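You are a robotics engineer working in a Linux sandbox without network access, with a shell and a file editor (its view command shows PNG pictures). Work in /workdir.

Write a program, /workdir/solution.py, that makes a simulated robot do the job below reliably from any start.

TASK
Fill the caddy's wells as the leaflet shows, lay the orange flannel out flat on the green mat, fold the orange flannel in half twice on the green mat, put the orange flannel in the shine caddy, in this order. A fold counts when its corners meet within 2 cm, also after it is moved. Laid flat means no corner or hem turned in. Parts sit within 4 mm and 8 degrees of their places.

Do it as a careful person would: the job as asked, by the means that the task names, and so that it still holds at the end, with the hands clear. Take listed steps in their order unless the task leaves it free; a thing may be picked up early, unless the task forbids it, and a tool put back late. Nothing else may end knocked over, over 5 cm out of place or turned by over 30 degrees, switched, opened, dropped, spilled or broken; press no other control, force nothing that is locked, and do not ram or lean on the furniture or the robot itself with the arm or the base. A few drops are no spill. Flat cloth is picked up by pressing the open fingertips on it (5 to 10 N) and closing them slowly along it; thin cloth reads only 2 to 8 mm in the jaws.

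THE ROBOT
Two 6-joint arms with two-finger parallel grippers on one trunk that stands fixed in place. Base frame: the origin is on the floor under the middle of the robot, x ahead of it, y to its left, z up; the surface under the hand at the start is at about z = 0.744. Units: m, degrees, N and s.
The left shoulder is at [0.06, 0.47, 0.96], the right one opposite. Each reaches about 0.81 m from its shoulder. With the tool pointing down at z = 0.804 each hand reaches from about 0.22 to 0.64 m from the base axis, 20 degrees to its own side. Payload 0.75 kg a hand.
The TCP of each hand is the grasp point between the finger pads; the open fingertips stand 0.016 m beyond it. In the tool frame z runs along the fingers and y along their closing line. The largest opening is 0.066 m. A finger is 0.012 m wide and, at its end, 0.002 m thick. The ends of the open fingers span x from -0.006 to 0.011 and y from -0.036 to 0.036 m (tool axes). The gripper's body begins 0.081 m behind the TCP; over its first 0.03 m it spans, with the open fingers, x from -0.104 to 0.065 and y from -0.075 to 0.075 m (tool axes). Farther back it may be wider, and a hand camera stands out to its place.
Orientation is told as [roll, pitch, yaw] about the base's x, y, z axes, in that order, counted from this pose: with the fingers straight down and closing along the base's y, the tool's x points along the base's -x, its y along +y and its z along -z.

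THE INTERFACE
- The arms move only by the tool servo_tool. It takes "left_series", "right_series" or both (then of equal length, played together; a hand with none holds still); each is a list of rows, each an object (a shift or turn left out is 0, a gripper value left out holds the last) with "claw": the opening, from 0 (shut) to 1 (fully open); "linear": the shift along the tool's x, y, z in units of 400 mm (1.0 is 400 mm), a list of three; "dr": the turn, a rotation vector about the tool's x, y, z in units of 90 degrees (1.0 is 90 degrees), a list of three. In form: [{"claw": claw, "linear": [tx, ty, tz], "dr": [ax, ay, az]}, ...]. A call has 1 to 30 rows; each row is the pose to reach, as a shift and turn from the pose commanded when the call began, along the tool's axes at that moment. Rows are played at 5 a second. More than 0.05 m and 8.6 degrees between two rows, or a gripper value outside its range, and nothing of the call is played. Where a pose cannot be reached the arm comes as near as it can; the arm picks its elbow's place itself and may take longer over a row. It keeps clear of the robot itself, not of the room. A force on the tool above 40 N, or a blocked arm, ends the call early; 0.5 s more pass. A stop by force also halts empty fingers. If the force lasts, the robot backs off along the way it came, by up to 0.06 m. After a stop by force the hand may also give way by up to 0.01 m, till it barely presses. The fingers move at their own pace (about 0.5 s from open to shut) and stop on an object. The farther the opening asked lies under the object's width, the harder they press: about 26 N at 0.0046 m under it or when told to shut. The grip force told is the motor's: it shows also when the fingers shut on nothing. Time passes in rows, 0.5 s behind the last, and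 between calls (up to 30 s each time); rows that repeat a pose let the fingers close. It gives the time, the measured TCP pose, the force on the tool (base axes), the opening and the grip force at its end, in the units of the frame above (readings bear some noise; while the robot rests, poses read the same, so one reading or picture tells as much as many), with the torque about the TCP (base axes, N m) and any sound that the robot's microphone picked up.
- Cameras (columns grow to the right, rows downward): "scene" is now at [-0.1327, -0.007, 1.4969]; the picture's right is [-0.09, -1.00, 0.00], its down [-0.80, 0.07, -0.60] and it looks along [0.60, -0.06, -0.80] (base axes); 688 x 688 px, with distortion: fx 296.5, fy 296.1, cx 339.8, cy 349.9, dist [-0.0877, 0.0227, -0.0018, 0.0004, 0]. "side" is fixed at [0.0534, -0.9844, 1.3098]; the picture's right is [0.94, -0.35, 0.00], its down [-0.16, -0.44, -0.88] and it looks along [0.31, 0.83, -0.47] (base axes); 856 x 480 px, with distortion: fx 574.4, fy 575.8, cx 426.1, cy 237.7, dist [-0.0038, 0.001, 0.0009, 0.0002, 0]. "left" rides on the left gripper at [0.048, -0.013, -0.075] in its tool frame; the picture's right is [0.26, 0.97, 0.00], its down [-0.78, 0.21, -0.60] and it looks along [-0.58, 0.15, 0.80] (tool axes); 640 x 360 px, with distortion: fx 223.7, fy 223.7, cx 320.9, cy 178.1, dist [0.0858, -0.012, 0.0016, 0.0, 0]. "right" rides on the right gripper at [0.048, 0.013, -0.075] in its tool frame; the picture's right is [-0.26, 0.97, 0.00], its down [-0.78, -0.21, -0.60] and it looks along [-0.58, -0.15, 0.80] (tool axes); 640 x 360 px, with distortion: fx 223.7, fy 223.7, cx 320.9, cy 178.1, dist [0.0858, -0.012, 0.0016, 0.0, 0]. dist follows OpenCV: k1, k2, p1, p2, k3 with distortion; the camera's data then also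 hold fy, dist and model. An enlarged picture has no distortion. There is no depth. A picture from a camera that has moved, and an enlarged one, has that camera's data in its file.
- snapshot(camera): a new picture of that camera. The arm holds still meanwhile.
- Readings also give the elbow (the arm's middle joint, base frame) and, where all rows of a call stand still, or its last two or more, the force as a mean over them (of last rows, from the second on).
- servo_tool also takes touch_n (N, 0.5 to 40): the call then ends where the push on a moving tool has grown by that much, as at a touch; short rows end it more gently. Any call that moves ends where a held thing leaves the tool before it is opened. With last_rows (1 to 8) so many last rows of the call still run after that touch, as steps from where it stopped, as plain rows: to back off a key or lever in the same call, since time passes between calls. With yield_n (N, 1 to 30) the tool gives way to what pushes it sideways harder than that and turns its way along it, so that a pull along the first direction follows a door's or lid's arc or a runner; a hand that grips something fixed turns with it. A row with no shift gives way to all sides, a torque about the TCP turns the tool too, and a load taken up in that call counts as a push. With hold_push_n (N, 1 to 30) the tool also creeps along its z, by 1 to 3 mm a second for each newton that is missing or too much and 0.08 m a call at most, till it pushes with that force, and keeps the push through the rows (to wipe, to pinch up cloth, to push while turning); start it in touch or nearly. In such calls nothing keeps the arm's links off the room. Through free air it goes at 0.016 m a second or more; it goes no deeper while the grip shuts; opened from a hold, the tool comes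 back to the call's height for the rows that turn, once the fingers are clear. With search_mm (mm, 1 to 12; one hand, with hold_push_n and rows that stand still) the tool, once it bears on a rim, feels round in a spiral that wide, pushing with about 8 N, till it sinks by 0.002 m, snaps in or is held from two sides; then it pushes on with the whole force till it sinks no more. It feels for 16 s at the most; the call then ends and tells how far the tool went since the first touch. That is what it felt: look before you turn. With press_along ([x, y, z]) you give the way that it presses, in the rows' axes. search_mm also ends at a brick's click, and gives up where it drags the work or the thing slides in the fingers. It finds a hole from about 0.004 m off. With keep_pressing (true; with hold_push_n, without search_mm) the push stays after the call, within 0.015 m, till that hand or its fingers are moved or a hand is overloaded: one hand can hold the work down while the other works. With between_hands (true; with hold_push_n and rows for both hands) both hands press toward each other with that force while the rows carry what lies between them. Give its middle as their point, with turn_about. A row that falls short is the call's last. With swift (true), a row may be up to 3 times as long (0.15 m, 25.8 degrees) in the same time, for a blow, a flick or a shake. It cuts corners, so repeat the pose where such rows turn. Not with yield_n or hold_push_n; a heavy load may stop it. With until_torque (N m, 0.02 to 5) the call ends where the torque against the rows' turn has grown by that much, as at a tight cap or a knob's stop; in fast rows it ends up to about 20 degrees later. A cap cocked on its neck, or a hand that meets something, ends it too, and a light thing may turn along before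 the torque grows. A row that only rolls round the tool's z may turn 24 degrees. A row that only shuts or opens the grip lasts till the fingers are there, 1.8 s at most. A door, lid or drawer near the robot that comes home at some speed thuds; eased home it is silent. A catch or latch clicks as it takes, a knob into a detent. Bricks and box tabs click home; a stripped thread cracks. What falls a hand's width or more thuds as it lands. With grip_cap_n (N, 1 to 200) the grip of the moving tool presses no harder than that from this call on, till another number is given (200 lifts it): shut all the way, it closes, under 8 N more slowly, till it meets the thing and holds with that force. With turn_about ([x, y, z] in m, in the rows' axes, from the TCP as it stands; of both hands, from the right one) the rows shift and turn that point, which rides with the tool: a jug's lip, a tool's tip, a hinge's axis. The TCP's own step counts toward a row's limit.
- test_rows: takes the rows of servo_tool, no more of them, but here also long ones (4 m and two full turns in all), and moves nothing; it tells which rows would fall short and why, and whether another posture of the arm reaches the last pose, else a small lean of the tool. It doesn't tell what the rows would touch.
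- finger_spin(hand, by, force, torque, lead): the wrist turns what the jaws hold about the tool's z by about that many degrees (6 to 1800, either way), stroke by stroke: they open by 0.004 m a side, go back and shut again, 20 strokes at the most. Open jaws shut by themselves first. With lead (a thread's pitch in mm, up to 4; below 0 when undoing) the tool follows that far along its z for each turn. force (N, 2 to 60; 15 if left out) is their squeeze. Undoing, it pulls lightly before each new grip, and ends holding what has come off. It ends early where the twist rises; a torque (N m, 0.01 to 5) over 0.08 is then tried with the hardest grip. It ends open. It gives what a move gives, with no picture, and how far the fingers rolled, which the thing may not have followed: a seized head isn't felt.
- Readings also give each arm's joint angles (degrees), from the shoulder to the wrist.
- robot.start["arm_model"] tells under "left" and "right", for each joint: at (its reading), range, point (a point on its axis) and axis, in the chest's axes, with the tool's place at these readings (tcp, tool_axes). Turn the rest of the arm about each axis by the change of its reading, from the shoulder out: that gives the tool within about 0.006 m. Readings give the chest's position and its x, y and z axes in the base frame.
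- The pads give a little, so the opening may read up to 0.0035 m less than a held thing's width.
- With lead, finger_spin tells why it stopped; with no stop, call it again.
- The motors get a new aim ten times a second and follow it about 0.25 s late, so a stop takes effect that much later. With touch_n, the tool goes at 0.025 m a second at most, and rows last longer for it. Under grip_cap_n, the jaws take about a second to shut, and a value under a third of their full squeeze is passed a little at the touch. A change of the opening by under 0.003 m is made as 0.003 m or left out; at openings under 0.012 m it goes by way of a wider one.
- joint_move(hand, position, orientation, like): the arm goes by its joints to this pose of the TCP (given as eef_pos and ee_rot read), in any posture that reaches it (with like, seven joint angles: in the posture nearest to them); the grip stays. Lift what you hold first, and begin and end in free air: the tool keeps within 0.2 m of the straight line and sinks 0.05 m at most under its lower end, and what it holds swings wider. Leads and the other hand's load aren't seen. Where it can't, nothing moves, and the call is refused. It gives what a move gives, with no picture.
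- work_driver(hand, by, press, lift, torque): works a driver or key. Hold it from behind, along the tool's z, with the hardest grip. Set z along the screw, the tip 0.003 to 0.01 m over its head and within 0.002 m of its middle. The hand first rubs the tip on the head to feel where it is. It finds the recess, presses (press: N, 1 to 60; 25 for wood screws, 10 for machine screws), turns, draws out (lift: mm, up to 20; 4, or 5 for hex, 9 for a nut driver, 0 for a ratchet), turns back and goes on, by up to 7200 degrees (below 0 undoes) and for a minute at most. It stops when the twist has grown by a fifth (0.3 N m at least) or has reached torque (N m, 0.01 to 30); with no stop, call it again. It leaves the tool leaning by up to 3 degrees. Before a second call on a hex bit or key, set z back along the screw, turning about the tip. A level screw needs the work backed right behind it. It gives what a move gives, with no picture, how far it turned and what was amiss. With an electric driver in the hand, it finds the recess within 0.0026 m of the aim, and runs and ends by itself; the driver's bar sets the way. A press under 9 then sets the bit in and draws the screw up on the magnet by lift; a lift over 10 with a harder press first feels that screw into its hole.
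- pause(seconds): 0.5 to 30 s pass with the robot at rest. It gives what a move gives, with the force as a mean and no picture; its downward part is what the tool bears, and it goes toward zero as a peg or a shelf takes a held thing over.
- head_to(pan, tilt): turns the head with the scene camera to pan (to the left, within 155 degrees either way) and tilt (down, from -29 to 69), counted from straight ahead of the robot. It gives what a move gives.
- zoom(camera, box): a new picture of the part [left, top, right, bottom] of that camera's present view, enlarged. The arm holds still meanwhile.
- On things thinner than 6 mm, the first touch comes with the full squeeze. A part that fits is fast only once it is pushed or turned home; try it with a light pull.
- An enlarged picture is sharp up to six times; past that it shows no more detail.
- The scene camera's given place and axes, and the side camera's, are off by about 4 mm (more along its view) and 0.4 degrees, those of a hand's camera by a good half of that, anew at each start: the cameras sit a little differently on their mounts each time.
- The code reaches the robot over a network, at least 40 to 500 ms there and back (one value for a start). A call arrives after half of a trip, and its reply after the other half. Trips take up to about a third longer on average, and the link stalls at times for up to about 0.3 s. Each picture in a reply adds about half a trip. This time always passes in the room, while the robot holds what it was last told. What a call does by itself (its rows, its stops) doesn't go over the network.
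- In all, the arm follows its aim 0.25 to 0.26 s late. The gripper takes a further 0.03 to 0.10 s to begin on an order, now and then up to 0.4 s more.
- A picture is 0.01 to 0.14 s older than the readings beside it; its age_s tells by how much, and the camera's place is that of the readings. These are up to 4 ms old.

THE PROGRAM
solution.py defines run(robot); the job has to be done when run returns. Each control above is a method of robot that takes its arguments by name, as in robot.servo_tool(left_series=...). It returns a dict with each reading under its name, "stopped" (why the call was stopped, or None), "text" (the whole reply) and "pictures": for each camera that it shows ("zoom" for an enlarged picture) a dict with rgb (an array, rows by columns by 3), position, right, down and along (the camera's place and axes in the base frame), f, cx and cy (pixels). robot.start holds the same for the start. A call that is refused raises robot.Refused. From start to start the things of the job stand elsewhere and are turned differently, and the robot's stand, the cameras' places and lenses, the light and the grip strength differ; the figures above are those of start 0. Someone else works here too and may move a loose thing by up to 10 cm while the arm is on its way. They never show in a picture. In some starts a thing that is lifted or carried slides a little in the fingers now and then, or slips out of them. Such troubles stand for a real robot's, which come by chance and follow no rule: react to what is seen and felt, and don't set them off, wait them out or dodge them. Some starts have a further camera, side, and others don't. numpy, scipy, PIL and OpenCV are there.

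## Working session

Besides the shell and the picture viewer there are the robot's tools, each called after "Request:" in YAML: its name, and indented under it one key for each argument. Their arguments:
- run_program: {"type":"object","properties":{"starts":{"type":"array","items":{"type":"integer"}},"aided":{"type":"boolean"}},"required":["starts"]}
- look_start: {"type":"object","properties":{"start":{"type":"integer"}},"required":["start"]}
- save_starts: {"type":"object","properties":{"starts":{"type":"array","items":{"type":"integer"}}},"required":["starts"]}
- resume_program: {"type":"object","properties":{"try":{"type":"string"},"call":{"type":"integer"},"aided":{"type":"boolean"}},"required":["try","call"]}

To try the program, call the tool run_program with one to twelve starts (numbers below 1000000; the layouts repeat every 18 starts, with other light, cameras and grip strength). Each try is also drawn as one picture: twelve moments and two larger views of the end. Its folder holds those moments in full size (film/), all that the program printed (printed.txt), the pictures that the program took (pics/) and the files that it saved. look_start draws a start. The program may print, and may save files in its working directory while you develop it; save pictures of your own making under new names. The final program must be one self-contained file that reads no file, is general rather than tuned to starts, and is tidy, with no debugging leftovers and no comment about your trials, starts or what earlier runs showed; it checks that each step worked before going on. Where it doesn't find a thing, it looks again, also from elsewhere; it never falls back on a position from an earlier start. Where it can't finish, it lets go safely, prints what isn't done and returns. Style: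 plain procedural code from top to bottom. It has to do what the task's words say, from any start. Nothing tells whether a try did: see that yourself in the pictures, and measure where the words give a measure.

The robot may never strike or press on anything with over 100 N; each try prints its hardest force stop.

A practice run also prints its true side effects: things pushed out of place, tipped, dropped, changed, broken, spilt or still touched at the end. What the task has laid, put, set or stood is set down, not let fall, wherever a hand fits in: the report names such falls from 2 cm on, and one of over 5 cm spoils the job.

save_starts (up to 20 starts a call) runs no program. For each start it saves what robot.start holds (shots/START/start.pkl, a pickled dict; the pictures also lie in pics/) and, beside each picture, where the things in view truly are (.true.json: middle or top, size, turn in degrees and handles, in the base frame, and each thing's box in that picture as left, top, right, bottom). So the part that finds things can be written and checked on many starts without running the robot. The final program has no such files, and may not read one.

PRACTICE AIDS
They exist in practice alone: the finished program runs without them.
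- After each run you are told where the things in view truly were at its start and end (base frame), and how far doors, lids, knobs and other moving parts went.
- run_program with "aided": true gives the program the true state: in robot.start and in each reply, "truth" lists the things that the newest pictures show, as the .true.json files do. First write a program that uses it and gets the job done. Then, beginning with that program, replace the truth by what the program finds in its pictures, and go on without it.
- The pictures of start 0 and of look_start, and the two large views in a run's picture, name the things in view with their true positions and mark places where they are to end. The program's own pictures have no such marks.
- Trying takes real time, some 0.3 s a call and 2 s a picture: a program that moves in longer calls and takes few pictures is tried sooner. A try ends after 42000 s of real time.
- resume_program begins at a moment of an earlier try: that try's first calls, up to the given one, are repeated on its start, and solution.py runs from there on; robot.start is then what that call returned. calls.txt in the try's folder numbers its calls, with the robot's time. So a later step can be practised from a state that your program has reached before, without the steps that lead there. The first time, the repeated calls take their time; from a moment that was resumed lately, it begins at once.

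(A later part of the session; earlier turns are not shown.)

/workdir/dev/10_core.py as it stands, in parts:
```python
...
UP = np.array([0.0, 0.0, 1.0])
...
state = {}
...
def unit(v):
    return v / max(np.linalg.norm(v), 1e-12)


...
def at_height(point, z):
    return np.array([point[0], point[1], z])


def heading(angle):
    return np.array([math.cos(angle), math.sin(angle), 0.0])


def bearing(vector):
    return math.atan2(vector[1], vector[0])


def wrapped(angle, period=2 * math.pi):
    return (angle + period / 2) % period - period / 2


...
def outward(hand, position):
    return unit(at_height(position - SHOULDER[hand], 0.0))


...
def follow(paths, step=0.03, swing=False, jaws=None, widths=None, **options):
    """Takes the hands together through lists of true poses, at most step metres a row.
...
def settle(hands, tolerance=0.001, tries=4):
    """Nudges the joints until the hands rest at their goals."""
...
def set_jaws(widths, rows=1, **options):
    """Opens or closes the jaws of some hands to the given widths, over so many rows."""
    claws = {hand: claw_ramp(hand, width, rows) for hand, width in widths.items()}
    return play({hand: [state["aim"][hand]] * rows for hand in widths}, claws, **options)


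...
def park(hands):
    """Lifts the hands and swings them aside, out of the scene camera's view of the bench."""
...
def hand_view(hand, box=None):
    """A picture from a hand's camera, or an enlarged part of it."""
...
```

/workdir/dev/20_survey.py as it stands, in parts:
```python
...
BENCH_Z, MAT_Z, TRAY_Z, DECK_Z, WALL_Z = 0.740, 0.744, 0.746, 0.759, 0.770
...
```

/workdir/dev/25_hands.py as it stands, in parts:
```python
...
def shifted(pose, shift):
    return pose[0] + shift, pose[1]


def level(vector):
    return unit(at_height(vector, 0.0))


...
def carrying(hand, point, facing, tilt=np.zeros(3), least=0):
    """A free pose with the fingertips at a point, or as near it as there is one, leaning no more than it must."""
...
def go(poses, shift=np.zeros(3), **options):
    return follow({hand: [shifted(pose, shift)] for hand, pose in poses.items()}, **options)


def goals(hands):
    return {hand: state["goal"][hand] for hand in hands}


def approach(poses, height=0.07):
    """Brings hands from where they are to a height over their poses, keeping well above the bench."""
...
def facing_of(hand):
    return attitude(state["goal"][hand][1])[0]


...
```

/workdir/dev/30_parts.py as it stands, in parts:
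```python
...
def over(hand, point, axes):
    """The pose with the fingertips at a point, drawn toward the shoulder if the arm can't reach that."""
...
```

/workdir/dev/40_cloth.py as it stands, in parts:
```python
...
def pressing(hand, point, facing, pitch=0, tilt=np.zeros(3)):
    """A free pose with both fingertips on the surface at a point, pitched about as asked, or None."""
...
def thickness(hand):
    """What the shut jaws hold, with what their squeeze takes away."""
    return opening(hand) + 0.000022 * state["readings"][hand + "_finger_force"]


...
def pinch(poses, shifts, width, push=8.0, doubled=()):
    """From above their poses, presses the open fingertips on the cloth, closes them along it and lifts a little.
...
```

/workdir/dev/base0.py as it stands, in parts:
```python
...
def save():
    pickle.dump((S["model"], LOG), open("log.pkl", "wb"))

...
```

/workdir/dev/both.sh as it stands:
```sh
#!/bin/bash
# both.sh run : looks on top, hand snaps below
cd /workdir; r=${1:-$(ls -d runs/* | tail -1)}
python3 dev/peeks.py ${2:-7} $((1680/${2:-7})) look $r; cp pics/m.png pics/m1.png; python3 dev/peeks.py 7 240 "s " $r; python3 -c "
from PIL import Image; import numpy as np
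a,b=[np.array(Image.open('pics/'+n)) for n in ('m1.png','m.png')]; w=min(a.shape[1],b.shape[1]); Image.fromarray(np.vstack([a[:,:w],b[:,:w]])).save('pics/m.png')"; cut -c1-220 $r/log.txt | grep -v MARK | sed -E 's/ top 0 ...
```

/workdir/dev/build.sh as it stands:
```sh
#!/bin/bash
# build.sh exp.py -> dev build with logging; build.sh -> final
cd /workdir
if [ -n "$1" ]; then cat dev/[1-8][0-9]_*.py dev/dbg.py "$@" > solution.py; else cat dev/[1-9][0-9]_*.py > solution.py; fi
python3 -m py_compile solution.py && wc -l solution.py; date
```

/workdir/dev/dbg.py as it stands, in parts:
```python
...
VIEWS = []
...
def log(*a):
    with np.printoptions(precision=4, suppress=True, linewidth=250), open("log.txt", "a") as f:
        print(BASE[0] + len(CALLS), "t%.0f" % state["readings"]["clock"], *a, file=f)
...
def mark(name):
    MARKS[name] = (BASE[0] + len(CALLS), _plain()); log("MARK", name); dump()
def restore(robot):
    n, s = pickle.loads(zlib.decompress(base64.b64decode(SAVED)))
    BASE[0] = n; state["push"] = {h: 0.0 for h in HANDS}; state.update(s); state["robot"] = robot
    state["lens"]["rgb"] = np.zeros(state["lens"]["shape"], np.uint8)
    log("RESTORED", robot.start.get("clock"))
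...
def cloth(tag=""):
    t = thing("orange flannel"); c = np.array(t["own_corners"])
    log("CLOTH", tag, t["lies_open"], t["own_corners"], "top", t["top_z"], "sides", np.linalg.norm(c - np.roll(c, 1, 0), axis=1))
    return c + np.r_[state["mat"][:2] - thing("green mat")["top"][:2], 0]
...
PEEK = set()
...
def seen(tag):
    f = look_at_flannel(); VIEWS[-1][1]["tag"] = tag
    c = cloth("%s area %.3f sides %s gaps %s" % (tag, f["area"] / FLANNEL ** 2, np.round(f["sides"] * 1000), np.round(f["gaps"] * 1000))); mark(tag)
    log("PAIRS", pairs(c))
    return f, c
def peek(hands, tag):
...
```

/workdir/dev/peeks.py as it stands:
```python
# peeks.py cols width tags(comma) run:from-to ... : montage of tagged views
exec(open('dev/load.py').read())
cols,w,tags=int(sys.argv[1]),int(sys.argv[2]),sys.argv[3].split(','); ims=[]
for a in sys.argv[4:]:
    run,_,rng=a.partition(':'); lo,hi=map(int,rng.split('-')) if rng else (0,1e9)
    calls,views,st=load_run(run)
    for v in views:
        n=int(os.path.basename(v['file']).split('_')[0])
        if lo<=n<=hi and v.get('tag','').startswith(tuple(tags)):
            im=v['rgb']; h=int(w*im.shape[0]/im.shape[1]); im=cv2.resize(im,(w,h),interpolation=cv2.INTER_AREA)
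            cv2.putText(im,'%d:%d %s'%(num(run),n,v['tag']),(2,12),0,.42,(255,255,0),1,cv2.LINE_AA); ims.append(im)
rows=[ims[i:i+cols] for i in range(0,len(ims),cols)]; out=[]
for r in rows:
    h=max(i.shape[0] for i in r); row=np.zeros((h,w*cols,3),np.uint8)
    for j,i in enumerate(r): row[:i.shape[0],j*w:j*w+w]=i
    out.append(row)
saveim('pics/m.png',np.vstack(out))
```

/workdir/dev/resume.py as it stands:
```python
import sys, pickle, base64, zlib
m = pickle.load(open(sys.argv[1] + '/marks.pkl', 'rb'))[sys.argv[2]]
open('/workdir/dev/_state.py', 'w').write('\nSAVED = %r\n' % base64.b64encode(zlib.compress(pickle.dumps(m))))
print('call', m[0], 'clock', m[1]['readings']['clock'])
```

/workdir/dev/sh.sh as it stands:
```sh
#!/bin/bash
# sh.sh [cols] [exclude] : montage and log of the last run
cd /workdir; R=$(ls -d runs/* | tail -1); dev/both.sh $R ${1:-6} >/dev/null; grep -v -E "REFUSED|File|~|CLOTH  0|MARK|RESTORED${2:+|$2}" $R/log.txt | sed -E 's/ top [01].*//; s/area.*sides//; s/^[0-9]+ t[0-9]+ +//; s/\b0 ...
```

View /workdir/pics/m.png

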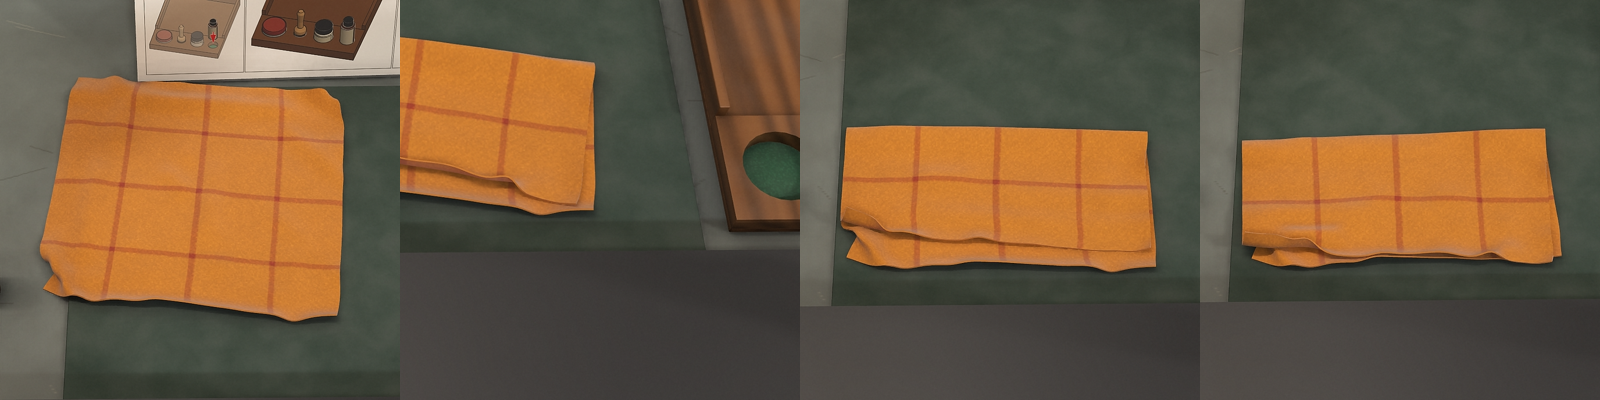

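```bash
cd /workdir
cat > dev/e31.py <<'E'

def swing_corner(hand, box, depth, apex, yaw=1.0):
    a, b, a2, b2 = (box[2], box[1], box[3], box[0]) if hand == "right" else (box[1], box[2], box[0], box[3])
    da, db = unit(unit(b - a) + unit(a2 - a)), unit(unit(a - b) + unit(b2 - b))
    pose = pressing(hand, a + depth * da, bearing(da), 8)
    approach({hand: pose})
    log("PINCH", pinch({hand: pose}, {hand: np.zeros(3)}, 0.066, 8.0, [hand]), thickness(hand))
    hand_view(hand); VIEWS[-1][1]["tag"] = "s up"; cloth("up")
    start, end = a + depth * da, b + depth * db
    r = np.linalg.norm(end - start) / 2
    path = [carrying(hand, at_height(start + (1 - math.cos(t)) / 2 * (end - start), MAT_Z + 0.016 + (apex * r - 0.016) * math.sin(t)),
                     bearing(da) + yaw * t / math.pi * wrapped(bearing(db) - bearing(da))) for t in np.linspace(0, math.pi, 9)[1:]]
    follow({hand: path[:4]}, step=0.016); peek([hand], "hang")
    follow({hand: path[4:]}, step=0.014); settle([hand], 0.001, 2); peek([hand], "laid")
    hand_view(hand); VIEWS[-1][1]["tag"] = "s laid"
    mark("laid")
    set_jaws({hand: 0.03}, 5)
    hand_view(hand); VIEWS[-1][1]["tag"] = "s open"; cloth("open")
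    go(goals([hand]), 0.06 * UP, step=0.012)
    park([hand])

@guarded
def run(robot):
    restore(robot)
    f, c = seen("look")
    log(f["box"])
    PEEK.update(["hang", "laid"])
    swing_corner("right", f["box"], 0.026, 0.85)
    f, c = seen("look fold2")
E
dev/build.sh dev/_dbl12.py dev/e31.py
```

```text
2085 solution.py
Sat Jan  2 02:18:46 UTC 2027
```

Request:
resume_program:
  try: "049_start12"
  call: 424
  aided: true

```text
start 12: the program ran to its end; ended at 791 s after 29 calls; force stops 0; side effects: none; picture: runs/060_start12/film.png
truly, at the start (base frame, m): wax tin middle [0.24, 0.217, 0.753], turned 143.0 degrees; dauber middle [0.265, 0.424, 0.779], turned 169.0 degrees; cream jar middle [0.317, 0.267, 0.764], turned -90.0 degrees; edge dye bottle middle [0.333, 0.174, 0.777], turned -100.0 degrees; orange flannel middle [0.496, 0.279, 0.756], its own corners [[0.525, 0.268, 0.741], [0.498, 0.177, 0.741], [0.547, 0.194, 0.744], [0.43, 0.31, 0.741]], 29% lying open; green mat top [0.395, -0.085, 0.744], turned -90.0 degrees; caddy top [0.425, -0.41, 0.746], turned -90.0 degrees; steel shank middle [0.33, 0.523, 0.76], turned 0.0 degrees; heel dowel middle [0.423, 0.525, 0.769], turned 0.0 degrees; heel dowel middle [0.468, 0.525, 0.769], turned 0.0 degrees; cork filler middle [0.397, 0.586, 0.76], turned 0.0 degrees; rubber top piece middle [0.294, 0.585, 0.762], turned 0.0 degrees
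truly, at the end (base frame, m): wax tin middle [0.28, -0.327, 0.759], turned 19.0 degrees; dauber middle [0.28, -0.39, 0.785], turned 131.0 degrees; cream jar middle [0.279, -0.447, 0.77], turned 111.0 degrees; edge dye bottle middle [0.279, -0.505, 0.783], turned 118.0 degrees; orange flannel middle [0.338, 0.004, 0.756], its own corners [[0.263, 0.045, 0.747], [0.272, 0.056, 0.746], [0.302, 0.086, 0.774], [0.307, 0.086, 0.761]], 21% lying open; green mat top [0.395, -0.085, 0.744], turned -90.0 degrees; caddy top [0.424, -0.41, 0.746], turned -90.0 degrees; rubber top piece middle [0.294, 0.585, 0.762], turned 0.0 degrees; dark heel lift middle [0.294, 0.673, 0.761], turned 0.0 degrees; dark heel lift middle [0.394, 0.673, 0.761], turned 0.0 degrees; cork filler middle [0.397, 0.586, 0.76], turned 0.0 degrees; steel shank middle [0.33, 0.523, 0.76], turned 0.0 degrees; parts board middle [0.395, 0.665, 0.756], turned -90.0 degrees; heel dowel middle [0.423, 0.525, 0.769], turned 0.0 degrees; leather sole middle [0.395, 0.773, 0.768], turned 0.0 degrees; heel dowel middle [0.468, 0.525, 0.769], turned 0.0 degrees
```

```bash
cd /workdir && dev/sh.sh 4 "CLOTH (hang)"
```

```text
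CLOTH look [279. 130. 279. 129.] gaps [1. 3. 1. 0.] .47 [[.289, .074, .747], [.284, .078, .745], [.27, -.196, .747], [.278, -.196, .749]]
PAIRS [ 7. 8. 270. 271. 274. 274.]
[[ .4167 .0774 .745 ]
 [ .2867 .0837 .745 ]
 [ .2719 -.1946 .745 ]
 [ .4007 -.2007 .745 ]]
push right [ .2927 -.1761 .7476] miss [ 1.5 1. -.3] lean 8 Fz 10.2 w .0655 .0
shut right [ .291 -.1762 .7474] miss [-.2 1. -.5] lean 8 Fz 10.5 w .0048 6.5
up right [ .2928 -.1741 .7699] miss [1.6 3. 2. ] lean 8 Fz -6.2 w .0046 6.2
PINCH True .0047364
CLOTH up .41 [[.27, .054, .747], [.273, .058, .746], [.28, -.196, .784], [.277, -.189, .78]]
laid right [.3018 .0622 .7576] miss [-2.3 -2. -2.4] lean 0 Fz -2.0 w .0044 5.2
CLOTH laid .21 [[.268, .05, .748], [.273, .057, .746], [.287, .071, .773], [.296, .073, .767]]
CLOTH open .21 [[.263, .044, .747], [.272, .056, .746], [.291, .072, .775], [.297, .074, .769]]
CLOTH look fold2 [144. 125. 103. 137.] gaps [10. 1. 1. 4.] .21 [[.263, .045, .747], [.272, .056, .746], [.302, .086, .774], [.307, .086, .761]]
PAIRS [14. 14. 48. 51. 62. 63.]
```

View /workdir/pics/m.png

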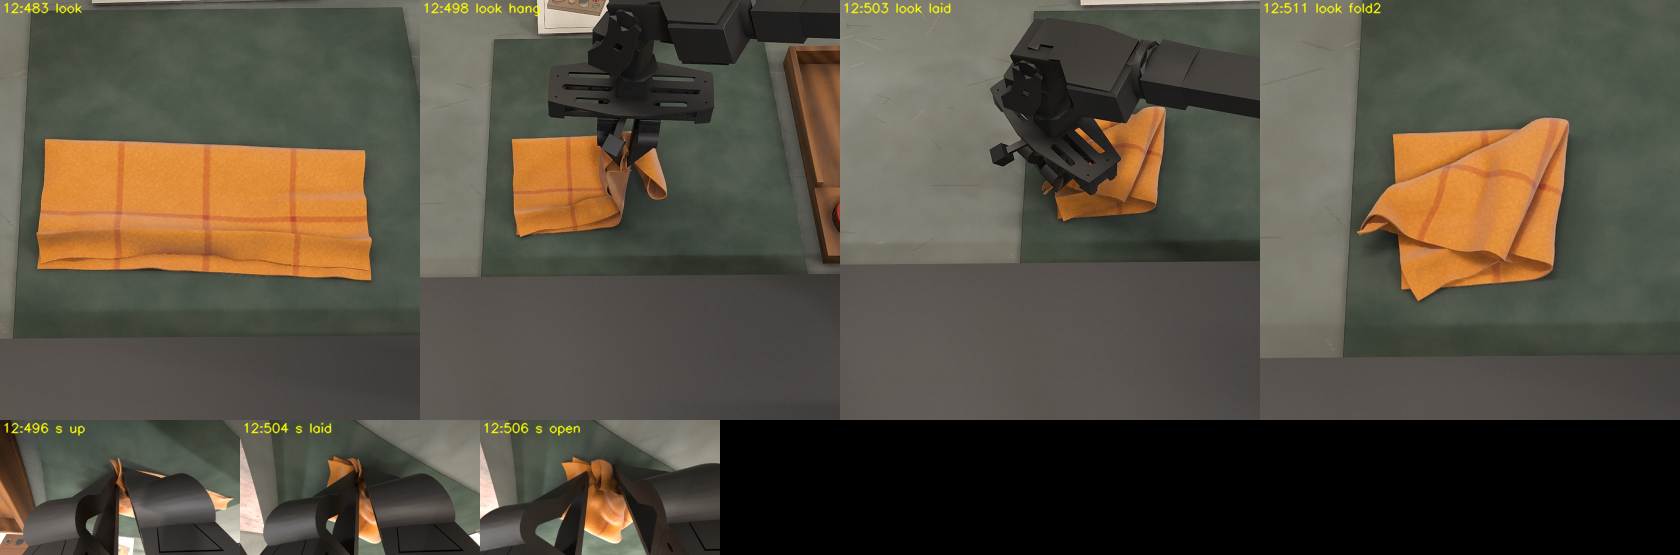

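```bash
cd /workdir; dev/both.sh runs/052_start12 6 | grep -E "CLOTH|up |shut" | sed -E 's/\b0\.([0-9])/.\1/g; s/^[0-9]+ t[0-9]+ +//' | cut -c1-170; cp pics/m.png pics/a.png; dev/both.sh runs/054_start12 6 | grep -E "CLOTH|up |shut" | sed -E 's/\b0\.([0-9])/.\1/g; s/^[0-9]+ t[0-9]+ +//' | cut -c1-170 | head -12; python3 -c "
from PIL import Image; import numpy as np
a,b=[np.array(Image.open('pics/'+n)) for n in ('a.png','m.png')]; Image.fromarray(np.vstack([a[:280],a[-135:],b[:280],b[-135:]])).save('pics/m.png')"
```

```text
CLOTH look area .503 sides [279. 130. 279. 129.] gaps [1. 3. 1. 0.] .47 [[.289, .074, .747], [.284, .078, .745], [.27, -.196, .747], [.278, -.196, .749]]
shut right [ .3377 -.1593  .7488] miss [ 4.3 15.1  1.7] lean 0 Fz 14.6 w .0034 7.5
up right [ .336 -.151  .767] miss [1.7 3.4 2.9] lean 0 Fz -4.0 w .0026 4.3
shut right [ .3392 -.1592  .7478] miss [ 5.8 15.2  .8] lean 0 Fz 17.7 w .0031 33.1
up right [ .3362 -.153   .7662] miss [1.8 1.5 2.2] lean 0 Fz -4.8 w .0031 33.0
CLOTH hang .11 [[.229, -.026, .762], [.244, -.044, .745], [.211, -.076, .98], [.209, -.07, .998]] top 1.01 sides [.2409 .0289 .2395 .0191]
CLOTH  .39 [[.348, .004, .745], [.309, -.051, .745], [.477, -.072, .836], [.475, -.068, .853]]
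CLOTH hang .1 [[.281, -.026, .754], [.195, -.055, .741], [.214, -.069, .976], [.216, -.06, .993]] top 1.003 sides [.25   .0917 .2362 .0193]
CLOTH  .39 [[.343, .003, .745], [.305, -.051, .745], [.478, -.073, .835], [.476, -.068, .852]]
CLOTH hang .08 [[.283, -.012, .772], [.234, -.042, .745], [.214, -.07, .987], [.214, -.061, 1.004]] top 1.016 sides [.247  .0635 .2444 .0192]
CLOTH  .39 [[.346, .004, .745], [.309, -.05, .745], [.478, -.073, .835], [.476, -.068, .852]]
CLOTH hang .11 [[.256, -.007, .753], [.201, -.061, .741], [.212, -.073, .965], [.212, -.065, .983]]
CLOTH  .39 [[.352, .005, .745], [.313, -.048, .745], [.479, -.074, .835], [.478, -.069, .852]]
CLOTH look area .503 sides [279. 130. 279. 129.] gaps [1. 3. 1. 0.] .47 [[.289, .074, .747], [.284, .078, .745], [.27, -.196, .747], [.278, -.196, .749]]
shut left [.403  .023  .7491] miss [  9.1 -24.3   2.1] lean 0 Fz 14.1 w .0073 18.8
shut right [.3103 .0366 .7523] miss [ 9.1 -7.3  .7] lean 34 Fz 11.7 w .0037 33.1
up left [.3912 .0208 .7599] miss [-1.1  .1 -4.1] lean 0 Fz -.5 w .0032 6.0
up right [.3041 .0137 .7673] miss [ 4.6 -2.1 -1.2] lean 34 Fz -5.3 w .0036 32.8
CLOTH hang .08 [[.202, -.025, .975], [.212, -.016, .952], [.205, -.033, .756], [.267, -.044, .778]] top 1.001 sides [.2083 .0266 .1969 .0667]
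CLOTH  .3 [[.454, -.093, .837], [.456, -.084, .817], [.303, -.038, .745], [.425, -.023, .745]]
CLOTH hang .08 [[.2, -.023, .966], [.212, -.015, .942], [.204, -.029, .746], [.266, -.037, .768]]
CLOTH  .29 [[.455, -.094, .837], [.457, -.086, .816], [.309, -.037, .745], [.401, -.011, .745]]
CLOTH hang .08 [[.201, -.024, .98], [.212, -.016, .956], [.202, -.032, .76], [.277, -.012, .783]] top 1.005 sides [.2115 .0276 .1969 .081 ]
CLOTH  .3 [[.455, -.094, .837], [.457, -.085, .817], [.307, -.042, .745], [.399, -.016, .745]]
CLOTH hang .08 [[.201, -.025, .96], [.211, -.016, .937], [.202, -.033, .741], [.277, -.021, .765]]
```

View /workdir/pics/m.png

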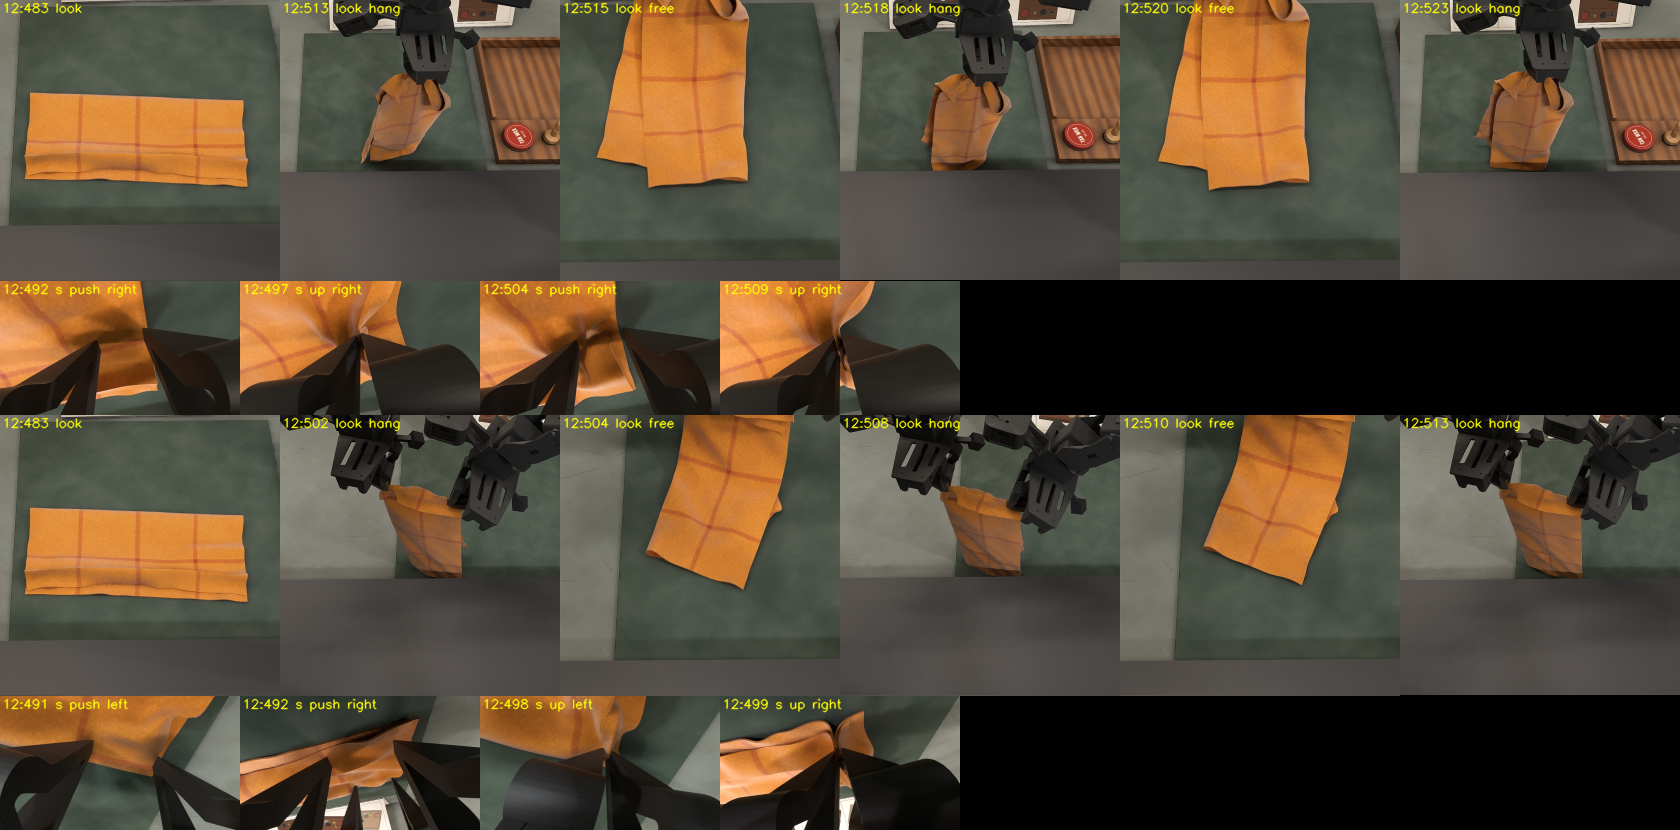

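```bash
cd /workdir && cat > dev/e32.py <<'E'

def snap(hand, tag):
    hand_view(hand); VIEWS[-1][1]["tag"] = "s " + tag; cloth(tag)

def fold_end(hand, a, b, a2, b2, V):
    u, ha, hb = unit(b - a), unit(a2 - a), unit(b2 - b)
    L, w, e = V["L"], V["w"], V["e"]
    pose = pressing(hand, a + e * ha + (L - w / 2) * u, bearing(ha), 0)
    approach({hand: pose})
    log("PINCH", pinch({hand: pose}, {hand: (w / 2 + 0.001) * u}, w, V["push"], [hand]), thickness(hand))
    snap(hand, "up")
    start, end = a + e * ha + L * u, b + e * hb - (L + V["short"]) * u
    r = np.linalg.norm(end - start) / 2
    path = []
    for t in np.linspace(0, math.pi, 9)[1:]:
        point = at_height(start + (1 - math.cos(t)) / 2 * (end - start), MAT_Z + V["z"] + (V["apex"] * r - V["z"]) * math.sin(t))
        path.append(carrying(hand, point, bearing(ha) + t / math.pi * wrapped(bearing(hb) - bearing(ha)), -V["roll"] * min(1, t / 2.2) * u))
    follow({hand: path[:4]}, step=0.016); peek([hand], "hang")
    follow({hand: path[4:]}, step=0.014); settle([hand], 0.001, 2); peek([hand], "laid")
    snap(hand, "laid"); mark("laid")
    pose = state["goal"][hand]
    follow({hand: [shifted(pose, V["open"] / 2 * u)]}, step=0.004, jaws=V["open"])
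    snap(hand, "open")
    follow({hand: [shifted(pose, (V["open"] / 2 + 0.045) * u + V["rise"] * UP)]}, step=0.008)
    snap(hand, "swept")
    go(goals([hand]), 0.07 * UP, step=0.02)
    park([hand])

@guarded
def run(robot):
    restore(robot)
    f, c = seen("look"); box = f["box"]
    PEEK.update(["hang", "laid"])
    V = dict(L=0.03, w=0.04, e=0.045, push=10, short=0.0, z=0.016, apex=0.8, roll=0, open=0.04, rise=0.004)
    fold_end("right", box[2], box[1], box[3], box[0], V)
    f, c = seen("look fold2")
E
dev/build.sh dev/_dbl12.py dev/e32.py
```

```text
2092 solution.py
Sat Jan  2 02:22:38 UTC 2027
```

Request:
resume_program:
  try: "049_start12"
  call: 424
  aided: true

```text
start 12: the program ran to its end; ended at 774 s after 28 calls; force stops 0; side effects: none; picture: runs/061_start12/film.png
truly, at the start (base frame, m): wax tin middle [0.24, 0.217, 0.753], turned 143.0 degrees; dauber middle [0.265, 0.424, 0.779], turned 169.0 degrees; cream jar middle [0.317, 0.267, 0.764], turned -90.0 degrees; edge dye bottle middle [0.333, 0.174, 0.777], turned -100.0 degrees; orange flannel middle [0.496, 0.279, 0.756], its own corners [[0.525, 0.268, 0.741], [0.498, 0.177, 0.741], [0.547, 0.194, 0.744], [0.43, 0.31, 0.741]], 29% lying open; green mat top [0.395, -0.085, 0.744], turned -90.0 degrees; caddy top [0.425, -0.41, 0.746], turned -90.0 degrees; steel shank middle [0.33, 0.523, 0.76], turned 0.0 degrees; heel dowel middle [0.423, 0.525, 0.769], turned 0.0 degrees; heel dowel middle [0.468, 0.525, 0.769], turned 0.0 degrees; cork filler middle [0.397, 0.586, 0.76], turned 0.0 degrees; rubber top piece middle [0.294, 0.585, 0.762], turned 0.0 degrees
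truly, at the end (base frame, m): wax tin middle [0.28, -0.327, 0.759], turned 19.0 degrees; dauber middle [0.28, -0.39, 0.785], turned 131.0 degrees; cream jar middle [0.279, -0.447, 0.77], turned 111.0 degrees; edge dye bottle middle [0.279, -0.505, 0.783], turned 118.0 degrees; orange flannel middle [0.342, 0.01, 0.755], its own corners [[0.274, 0.064, 0.748], [0.282, 0.071, 0.746], [0.287, 0.052, 0.757], [0.279, 0.087, 0.76]], 23% lying open; green mat top [0.395, -0.085, 0.744], turned -90.0 degrees; caddy top [0.424, -0.41, 0.746], turned -90.0 degrees; rubber top piece middle [0.294, 0.585, 0.762], turned 0.0 degrees; dark heel lift middle [0.294, 0.673, 0.761], turned 0.0 degrees; dark heel lift middle [0.394, 0.673, 0.761], turned 0.0 degrees; cork filler middle [0.397, 0.586, 0.76], turned 0.0 degrees; steel shank middle [0.33, 0.523, 0.76], turned 0.0 degrees; parts board middle [0.395, 0.665, 0.756], turned -90.0 degrees; heel dowel middle [0.423, 0.525, 0.769], turned 0.0 degrees; leather sole middle [0.395, 0.773, 0.768], turned 0.0 degrees; heel dowel middle [0.468, 0.525, 0.769], turned 0.0 degrees
```

```bash
cd /workdir && dev/sh.sh 4 "CLOTH (hang)"
```

```text
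CLOTH look [279. 130. 279. 129.] gaps [1. 3. 1. 0.] .47 [[.289, .074, .747], [.284, .078, .745], [.27, -.196, .747], [.278, -.196, .749]]
PAIRS [ 7. 8. 270. 271. 274. 274.]
push right [ .3202 -.1838 .748 ] miss [2.7 2.7 .5] lean 0 Fz 9.5 w .0406 1.1
shut right [ .3226 -.1682 .7481] miss [ 4.2 -2.4 .6] lean 0 Fz 12.3 w .0037 33.5
up right [ .3222 -.1642 .7706] miss [3.6 1.4 3.1] lean 0 Fz -5.1 w .0037 33.2
PINCH True .0044304
CLOTH up .43 [[.283, .063, .747], [.284, .069, .745], [.281, -.173, .773], [.274, -.186, .773]]
laid right [.3288 .0528 .7607] miss [-1.2 1.3 .7] lean 2 Fz 2.1 w .0037 32.7
CLOTH laid .22 [[.276, .065, .749], [.282, .071, .746], [.29, .046, .761], [.276, .041, .766]]
CLOTH laid .22 [[.276, .065, .749], [.282, .071, .746], [.29, .046, .761], [.276, .041, .766]]
CLOTH open .23 [[.275, .064, .748], [.282, .071, .746], [.287, .053, .757], [.279, .087, .762]]
CLOTH swept .23 [[.274, .064, .748], [.282, .071, .746], [.287, .052, .757], [.279, .087, .76]]
CLOTH look fold2 [123. 136. 139. 148.] gaps [4. 8. 2. 9.] .23 [[.274, .064, .748], [.282, .071, .746], [.287, .052, .757], [.279, .087, .76]]
PAIRS [11. 20. 21. 23. 26. 36.]
```

View /workdir/pics/m.png

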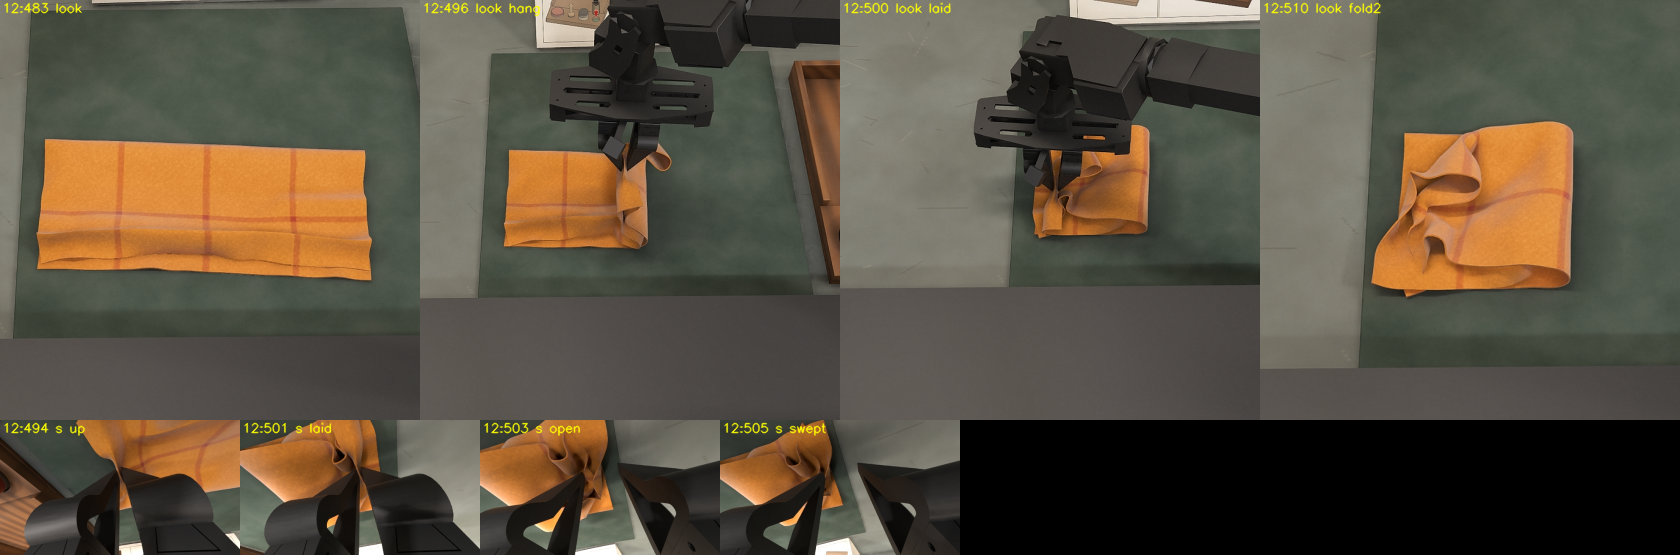

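```bash
cd /workdir; python3 dev/resume.py runs/061_start12 laid; cp dev/_state.py dev/_laid12.py; cat > dev/e33.py <<'E'

def snap(hand, tag):
    hand_view(hand); VIEWS[-1][1]["tag"] = "s " + tag; cloth(tag)

@guarded
def run(robot):
    restore(robot); hand = "right"
    u = heading(facing_of(hand) + math.pi / 2)
    pose = shifted(state["goal"][hand], -0.007 * UP - 0.008 * u)
    go({hand: pose}, step=0.004); settle([hand], 0.001, 2); peek([hand], "laid")
    follow({hand: [shifted(pose, 0.02 * u)]}, step=0.004, jaws=0.04)
    snap(hand, "open")
    follow({hand: [shifted(pose, 0.04 * u)]}, step=0.005); peek([hand], "swept")
    snap(hand, "swept")
    follow({hand: [shifted(pose, 0.075 * u)]}, step=0.006); peek([hand], "swept")
    snap(hand, "swept")
    go(goals([hand]), 0.07 * UP, step=0.02)
    park([hand])
    f, c = seen("look fold2")
E
dev/build.sh dev/_laid12.py dev/e33.py; grep "MARK laid" runs/061_start12/log.txt
```

```text
call 444 clock 759.6
2075 solution.py
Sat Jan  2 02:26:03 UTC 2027
444 t760 MARK laid
```

Request:
resume_program:
  try: "061_start12"
  call: 444
  aided: true

```text
start 12: the program ran to its end; ended at 778 s after 13 calls; force stops 0; side effects: none; picture: runs/062_start12/film.png
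truly, at the start (base frame, m): wax tin middle [0.24, 0.217, 0.753], turned 143.0 degrees; dauber middle [0.265, 0.424, 0.779], turned 169.0 degrees; cream jar middle [0.317, 0.267, 0.764], turned -90.0 degrees; edge dye bottle middle [0.333, 0.174, 0.777], turned -100.0 degrees; orange flannel middle [0.496, 0.279, 0.756], its own corners [[0.525, 0.268, 0.741], [0.498, 0.177, 0.741], [0.547, 0.194, 0.744], [0.43, 0.31, 0.741]], 29% lying open; green mat top [0.395, -0.085, 0.744], turned -90.0 degrees; caddy top [0.425, -0.41, 0.746], turned -90.0 degrees; steel shank middle [0.33, 0.523, 0.76], turned 0.0 degrees; heel dowel middle [0.423, 0.525, 0.769], turned 0.0 degrees; heel dowel middle [0.468, 0.525, 0.769], turned 0.0 degrees; cork filler middle [0.397, 0.586, 0.76], turned 0.0 degrees; rubber top piece middle [0.294, 0.585, 0.762], turned 0.0 degrees
truly, at the end (base frame, m): wax tin middle [0.28, -0.327, 0.759], turned 19.0 degrees; dauber middle [0.28, -0.39, 0.785], turned 131.0 degrees; cream jar middle [0.279, -0.447, 0.77], turned 111.0 degrees; edge dye bottle middle [0.279, -0.505, 0.783], turned 118.0 degrees; orange flannel middle [0.346, 0.008, 0.754], its own corners [[0.277, 0.066, 0.747], [0.29, 0.071, 0.745], [0.292, 0.068, 0.751], [0.285, 0.086, 0.756]], 23% lying open; green mat top [0.395, -0.085, 0.744], turned -90.0 degrees; caddy top [0.424, -0.41, 0.746], turned -90.0 degrees; rubber top piece middle [0.294, 0.585, 0.762], turned 0.0 degrees; dark heel lift middle [0.294, 0.673, 0.761], turned 0.0 degrees; dark heel lift middle [0.394, 0.673, 0.761], turned 0.0 degrees; cork filler middle [0.397, 0.586, 0.76], turned 0.0 degrees; steel shank middle [0.33, 0.523, 0.76], turned 0.0 degrees; parts board middle [0.395, 0.665, 0.756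], turned -90.0 degrees; heel dowel middle [0.423, 0.525, 0.769], turned 0.0 degrees; leather sole middle [0.395, 0.773, 0.768], turned 0.0 degrees; heel dowel middle [0.468, 0.525, 0.769], turned 0.0 degrees
```

```bash
cd /workdir && cat > dev/last.sh <<'E'
#!/bin/bash
# last.sh [size] : compact log + the looks and snaps of the last run in one row
cd /workdir; dev/sh.sh 4 "CLOTH (hang|open|swept|up)${2:+|$2}"; python3 dev/peeks.py ${1:-4} 360 "" $(ls -d runs/* | tail -1) >/dev/null
E
chmod +x dev/last.sh; dev/last.sh
```

```text
laid right [.3299 .0434 .7514] miss [ .2 -.2 -1.6] lean 2 Fz 3.2 w .0037 32.9
swept right [.3351 .0759 .7535] miss [0. 0. 0.] lean 2 Fz 2.0 w .0401 .1
swept right [.3351 .0777 .7522] miss [0. 0. 0.] lean 3 Fz 2.3 w .0401 .4
CLOTH look fold2 [124. 143. 143. 145.] gaps [ 5. 12. 0. 9.] .23 [[.277, .066, .747], [.29, .071, .745], [.292, .068, .751], [.285, .086, .756]]
PAIRS [ 7. 14. 16. 19. 20. 23.]Traceback (most recent call last):
  File "/workdir/dev/peeks.py", line 11, in <module>
    cv2.putText(im,'%d:%d %s'%(num(run),n,v['tag']),(2,12),0,.42,(255,255,0),1,cv2.LINE_AA); ims.append(im)
                                          ~^^^^^^^
KeyError: 'tag'
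```

View /workdir/pics/m.png

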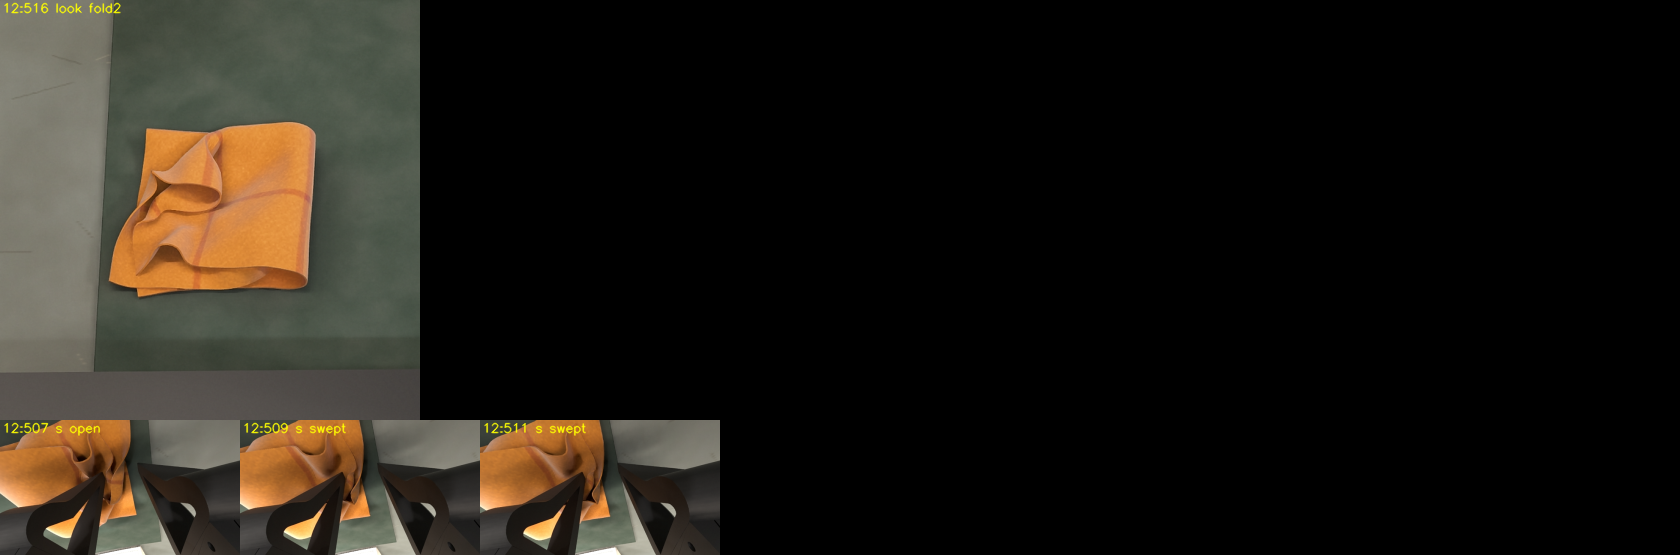

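```bash
cd /workdir && sed -i "s/v\['tag'\])/v.get('tag',''))/" dev/peeks.py; cat > dev/last.sh <<'E'
#!/bin/bash
# last.sh [cols] [exclude] : compact log + the tagged pictures of the last run
cd /workdir; dev/sh.sh 4 "CLOTH (hang|open|swept|up)${2:+|$2}"; python3 dev/peeks.py ${1:-4} 300 "${3:-look}" $(ls -d runs/* | tail -1) >/dev/null
E
python3 dev/resume.py runs/062_start12 "look fold2"; cat > dev/e33.py <<'E'

def stroke(hand, start, end, z, jaws):
    way = level(end - start)
    facing = min((bearing(way), bearing(-way)), key=lambda a: abs(wrapped(a - bearing(outward(hand, start)))))
    poses = [carrying(hand, at_height(start + s * (end - start), MAT_Z + z), facing) for s in (0, 0.5, 1)]
    approach({hand: poses[0]}, 0.05)
    go({hand: poses[0]}, 0.005 * UP, step=0.015, jaws=jaws); settle([hand], 0.001, 2); go({hand: poses[0]}); peek([hand], "laid")
    follow({hand: poses[1:]}, step=0.008); peek([hand], "swept")
    go(goals([hand]), 0.07 * UP, step=0.02)
    park([hand])

@guarded
def run(robot):
    restore(robot)
    stroke("left", np.array([0.345, -0.012, 0]), np.array([0.425, 0.095, 0]), 0.011, 0.025)
    f, c = seen("look a")
    stroke("left", np.array([0.345, 0.0, 0]), np.array([0.345, 0.11, 0]), 0.009, 0.05)
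    f, c = seen("look b")
E
dev/build.sh dev/_state.py dev/e33.py
```

```text
call 457 clock 777.0
2074 solution.py
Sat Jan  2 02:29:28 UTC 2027
```

Request:
resume_program:
  try: "062_start12"
  call: 457
  aided: true

```text
start 12: the program ran to its end; ended at 825 s after 20 calls; force stops 0; side effects: none; picture: runs/063_start12/film.png
truly, at the start (base frame, m): wax tin middle [0.24, 0.217, 0.753], turned 143.0 degrees; dauber middle [0.265, 0.424, 0.779], turned 169.0 degrees; cream jar middle [0.317, 0.267, 0.764], turned -90.0 degrees; edge dye bottle middle [0.333, 0.174, 0.777], turned -100.0 degrees; orange flannel middle [0.496, 0.279, 0.756], its own corners [[0.525, 0.268, 0.741], [0.498, 0.177, 0.741], [0.547, 0.194, 0.744], [0.43, 0.31, 0.741]], 29% lying open; green mat top [0.395, -0.085, 0.744], turned -90.0 degrees; caddy top [0.425, -0.41, 0.746], turned -90.0 degrees; steel shank middle [0.33, 0.523, 0.76], turned 0.0 degrees; heel dowel middle [0.423, 0.525, 0.769], turned 0.0 degrees; heel dowel middle [0.468, 0.525, 0.769], turned 0.0 degrees; cork filler middle [0.397, 0.586, 0.76], turned 0.0 degrees; rubber top piece middle [0.294, 0.585, 0.762], turned 0.0 degrees
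truly, at the end (base frame, m): wax tin middle [0.28, -0.327, 0.759], turned 19.0 degrees; dauber middle [0.28, -0.39, 0.785], turned 131.0 degrees; cream jar middle [0.279, -0.447, 0.77], turned 111.0 degrees; edge dye bottle middle [0.279, -0.505, 0.783], turned 118.0 degrees; orange flannel middle [0.426, 0.126, 0.75], its own corners [[0.377, 0.203, 0.743], [0.39, 0.202, 0.741], [0.402, 0.209, 0.746], [0.392, 0.22, 0.745]], 25% lying open; green mat top [0.395, -0.085, 0.744], turned -90.0 degrees; caddy top [0.424, -0.41, 0.746], turned -90.0 degrees; rubber top piece middle [0.294, 0.585, 0.762], turned 0.0 degrees; dark heel lift middle [0.294, 0.673, 0.761], turned 0.0 degrees; dark heel lift middle [0.394, 0.673, 0.761], turned 0.0 degrees; cork filler middle [0.397, 0.586, 0.76], turned 0.0 degrees; steel shank middle [0.33, 0.523, 0.76], turned 0.0 degrees; parts board middle [0.395, 0.665, 0.756], turned -90.0 degrees; heel dowel middle [0.423, 0.525, 0.769], turned 0.0 degrees; leather sole middle [0.395, 0.773, 0.768], turned 0.0 degrees; heel dowel middle [0.468, 0.525, 0.769], turned 0.0 degrees
```

```bash
cd /workdir && dev/last.sh 2
```

```text
laid left [ .3434 -.0099 .7522] miss [-1.6 2.1 -2.8] lean 0 Fz 3.4 w .0255 .1
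swept left [.425 .0963 .7538] miss [-0. 1.3 -1.3] lean 0 Fz .1 w .0255 .1
CLOTH look a [142. 151. 137. 148.] gaps [ 2. 7. 2. 13.] .25 [[.318, .086, .746], [.328, .094, .745], [.333, .104, .75], [.318, .108, .749]]
PAIRS [12. 13. 16. 18. 22. 24.]
laid left [.3451 .0008 .7534] miss [.2 .8 .4] lean 0 Fz 2.8 w .0502 .0
swept left [.3454 .112 .7534] miss [.4 2. .5] lean 0 Fz -5.0 w .0502 .0
CLOTH look b [138. 153. 138. 142.] gaps [ 1. 9. 3. 11.] .25 [[.377, .203, .743], [.39, .202, .741], [.402, .209, .746], [.392, .22, .745]]
PAIRS [13. 15. 15. 19. 23. 26.]Traceback (most recent call last):
  File "/workdir/dev/peeks.py", line 17, in <module>
    saveim('pics/m.png',np.vstack(out))
                        ~~~~~~~~~^^^^^
    return _nx.concatenate(arrs, 0, dtype=dtype, casting=casting)
           ~~~~~~~~~~~~~~~^^^^^^^^^^^^^^^^^^^^^^^^^^^^^^^^^^^^^^^
ValueError: need at least one array to concatenate
```

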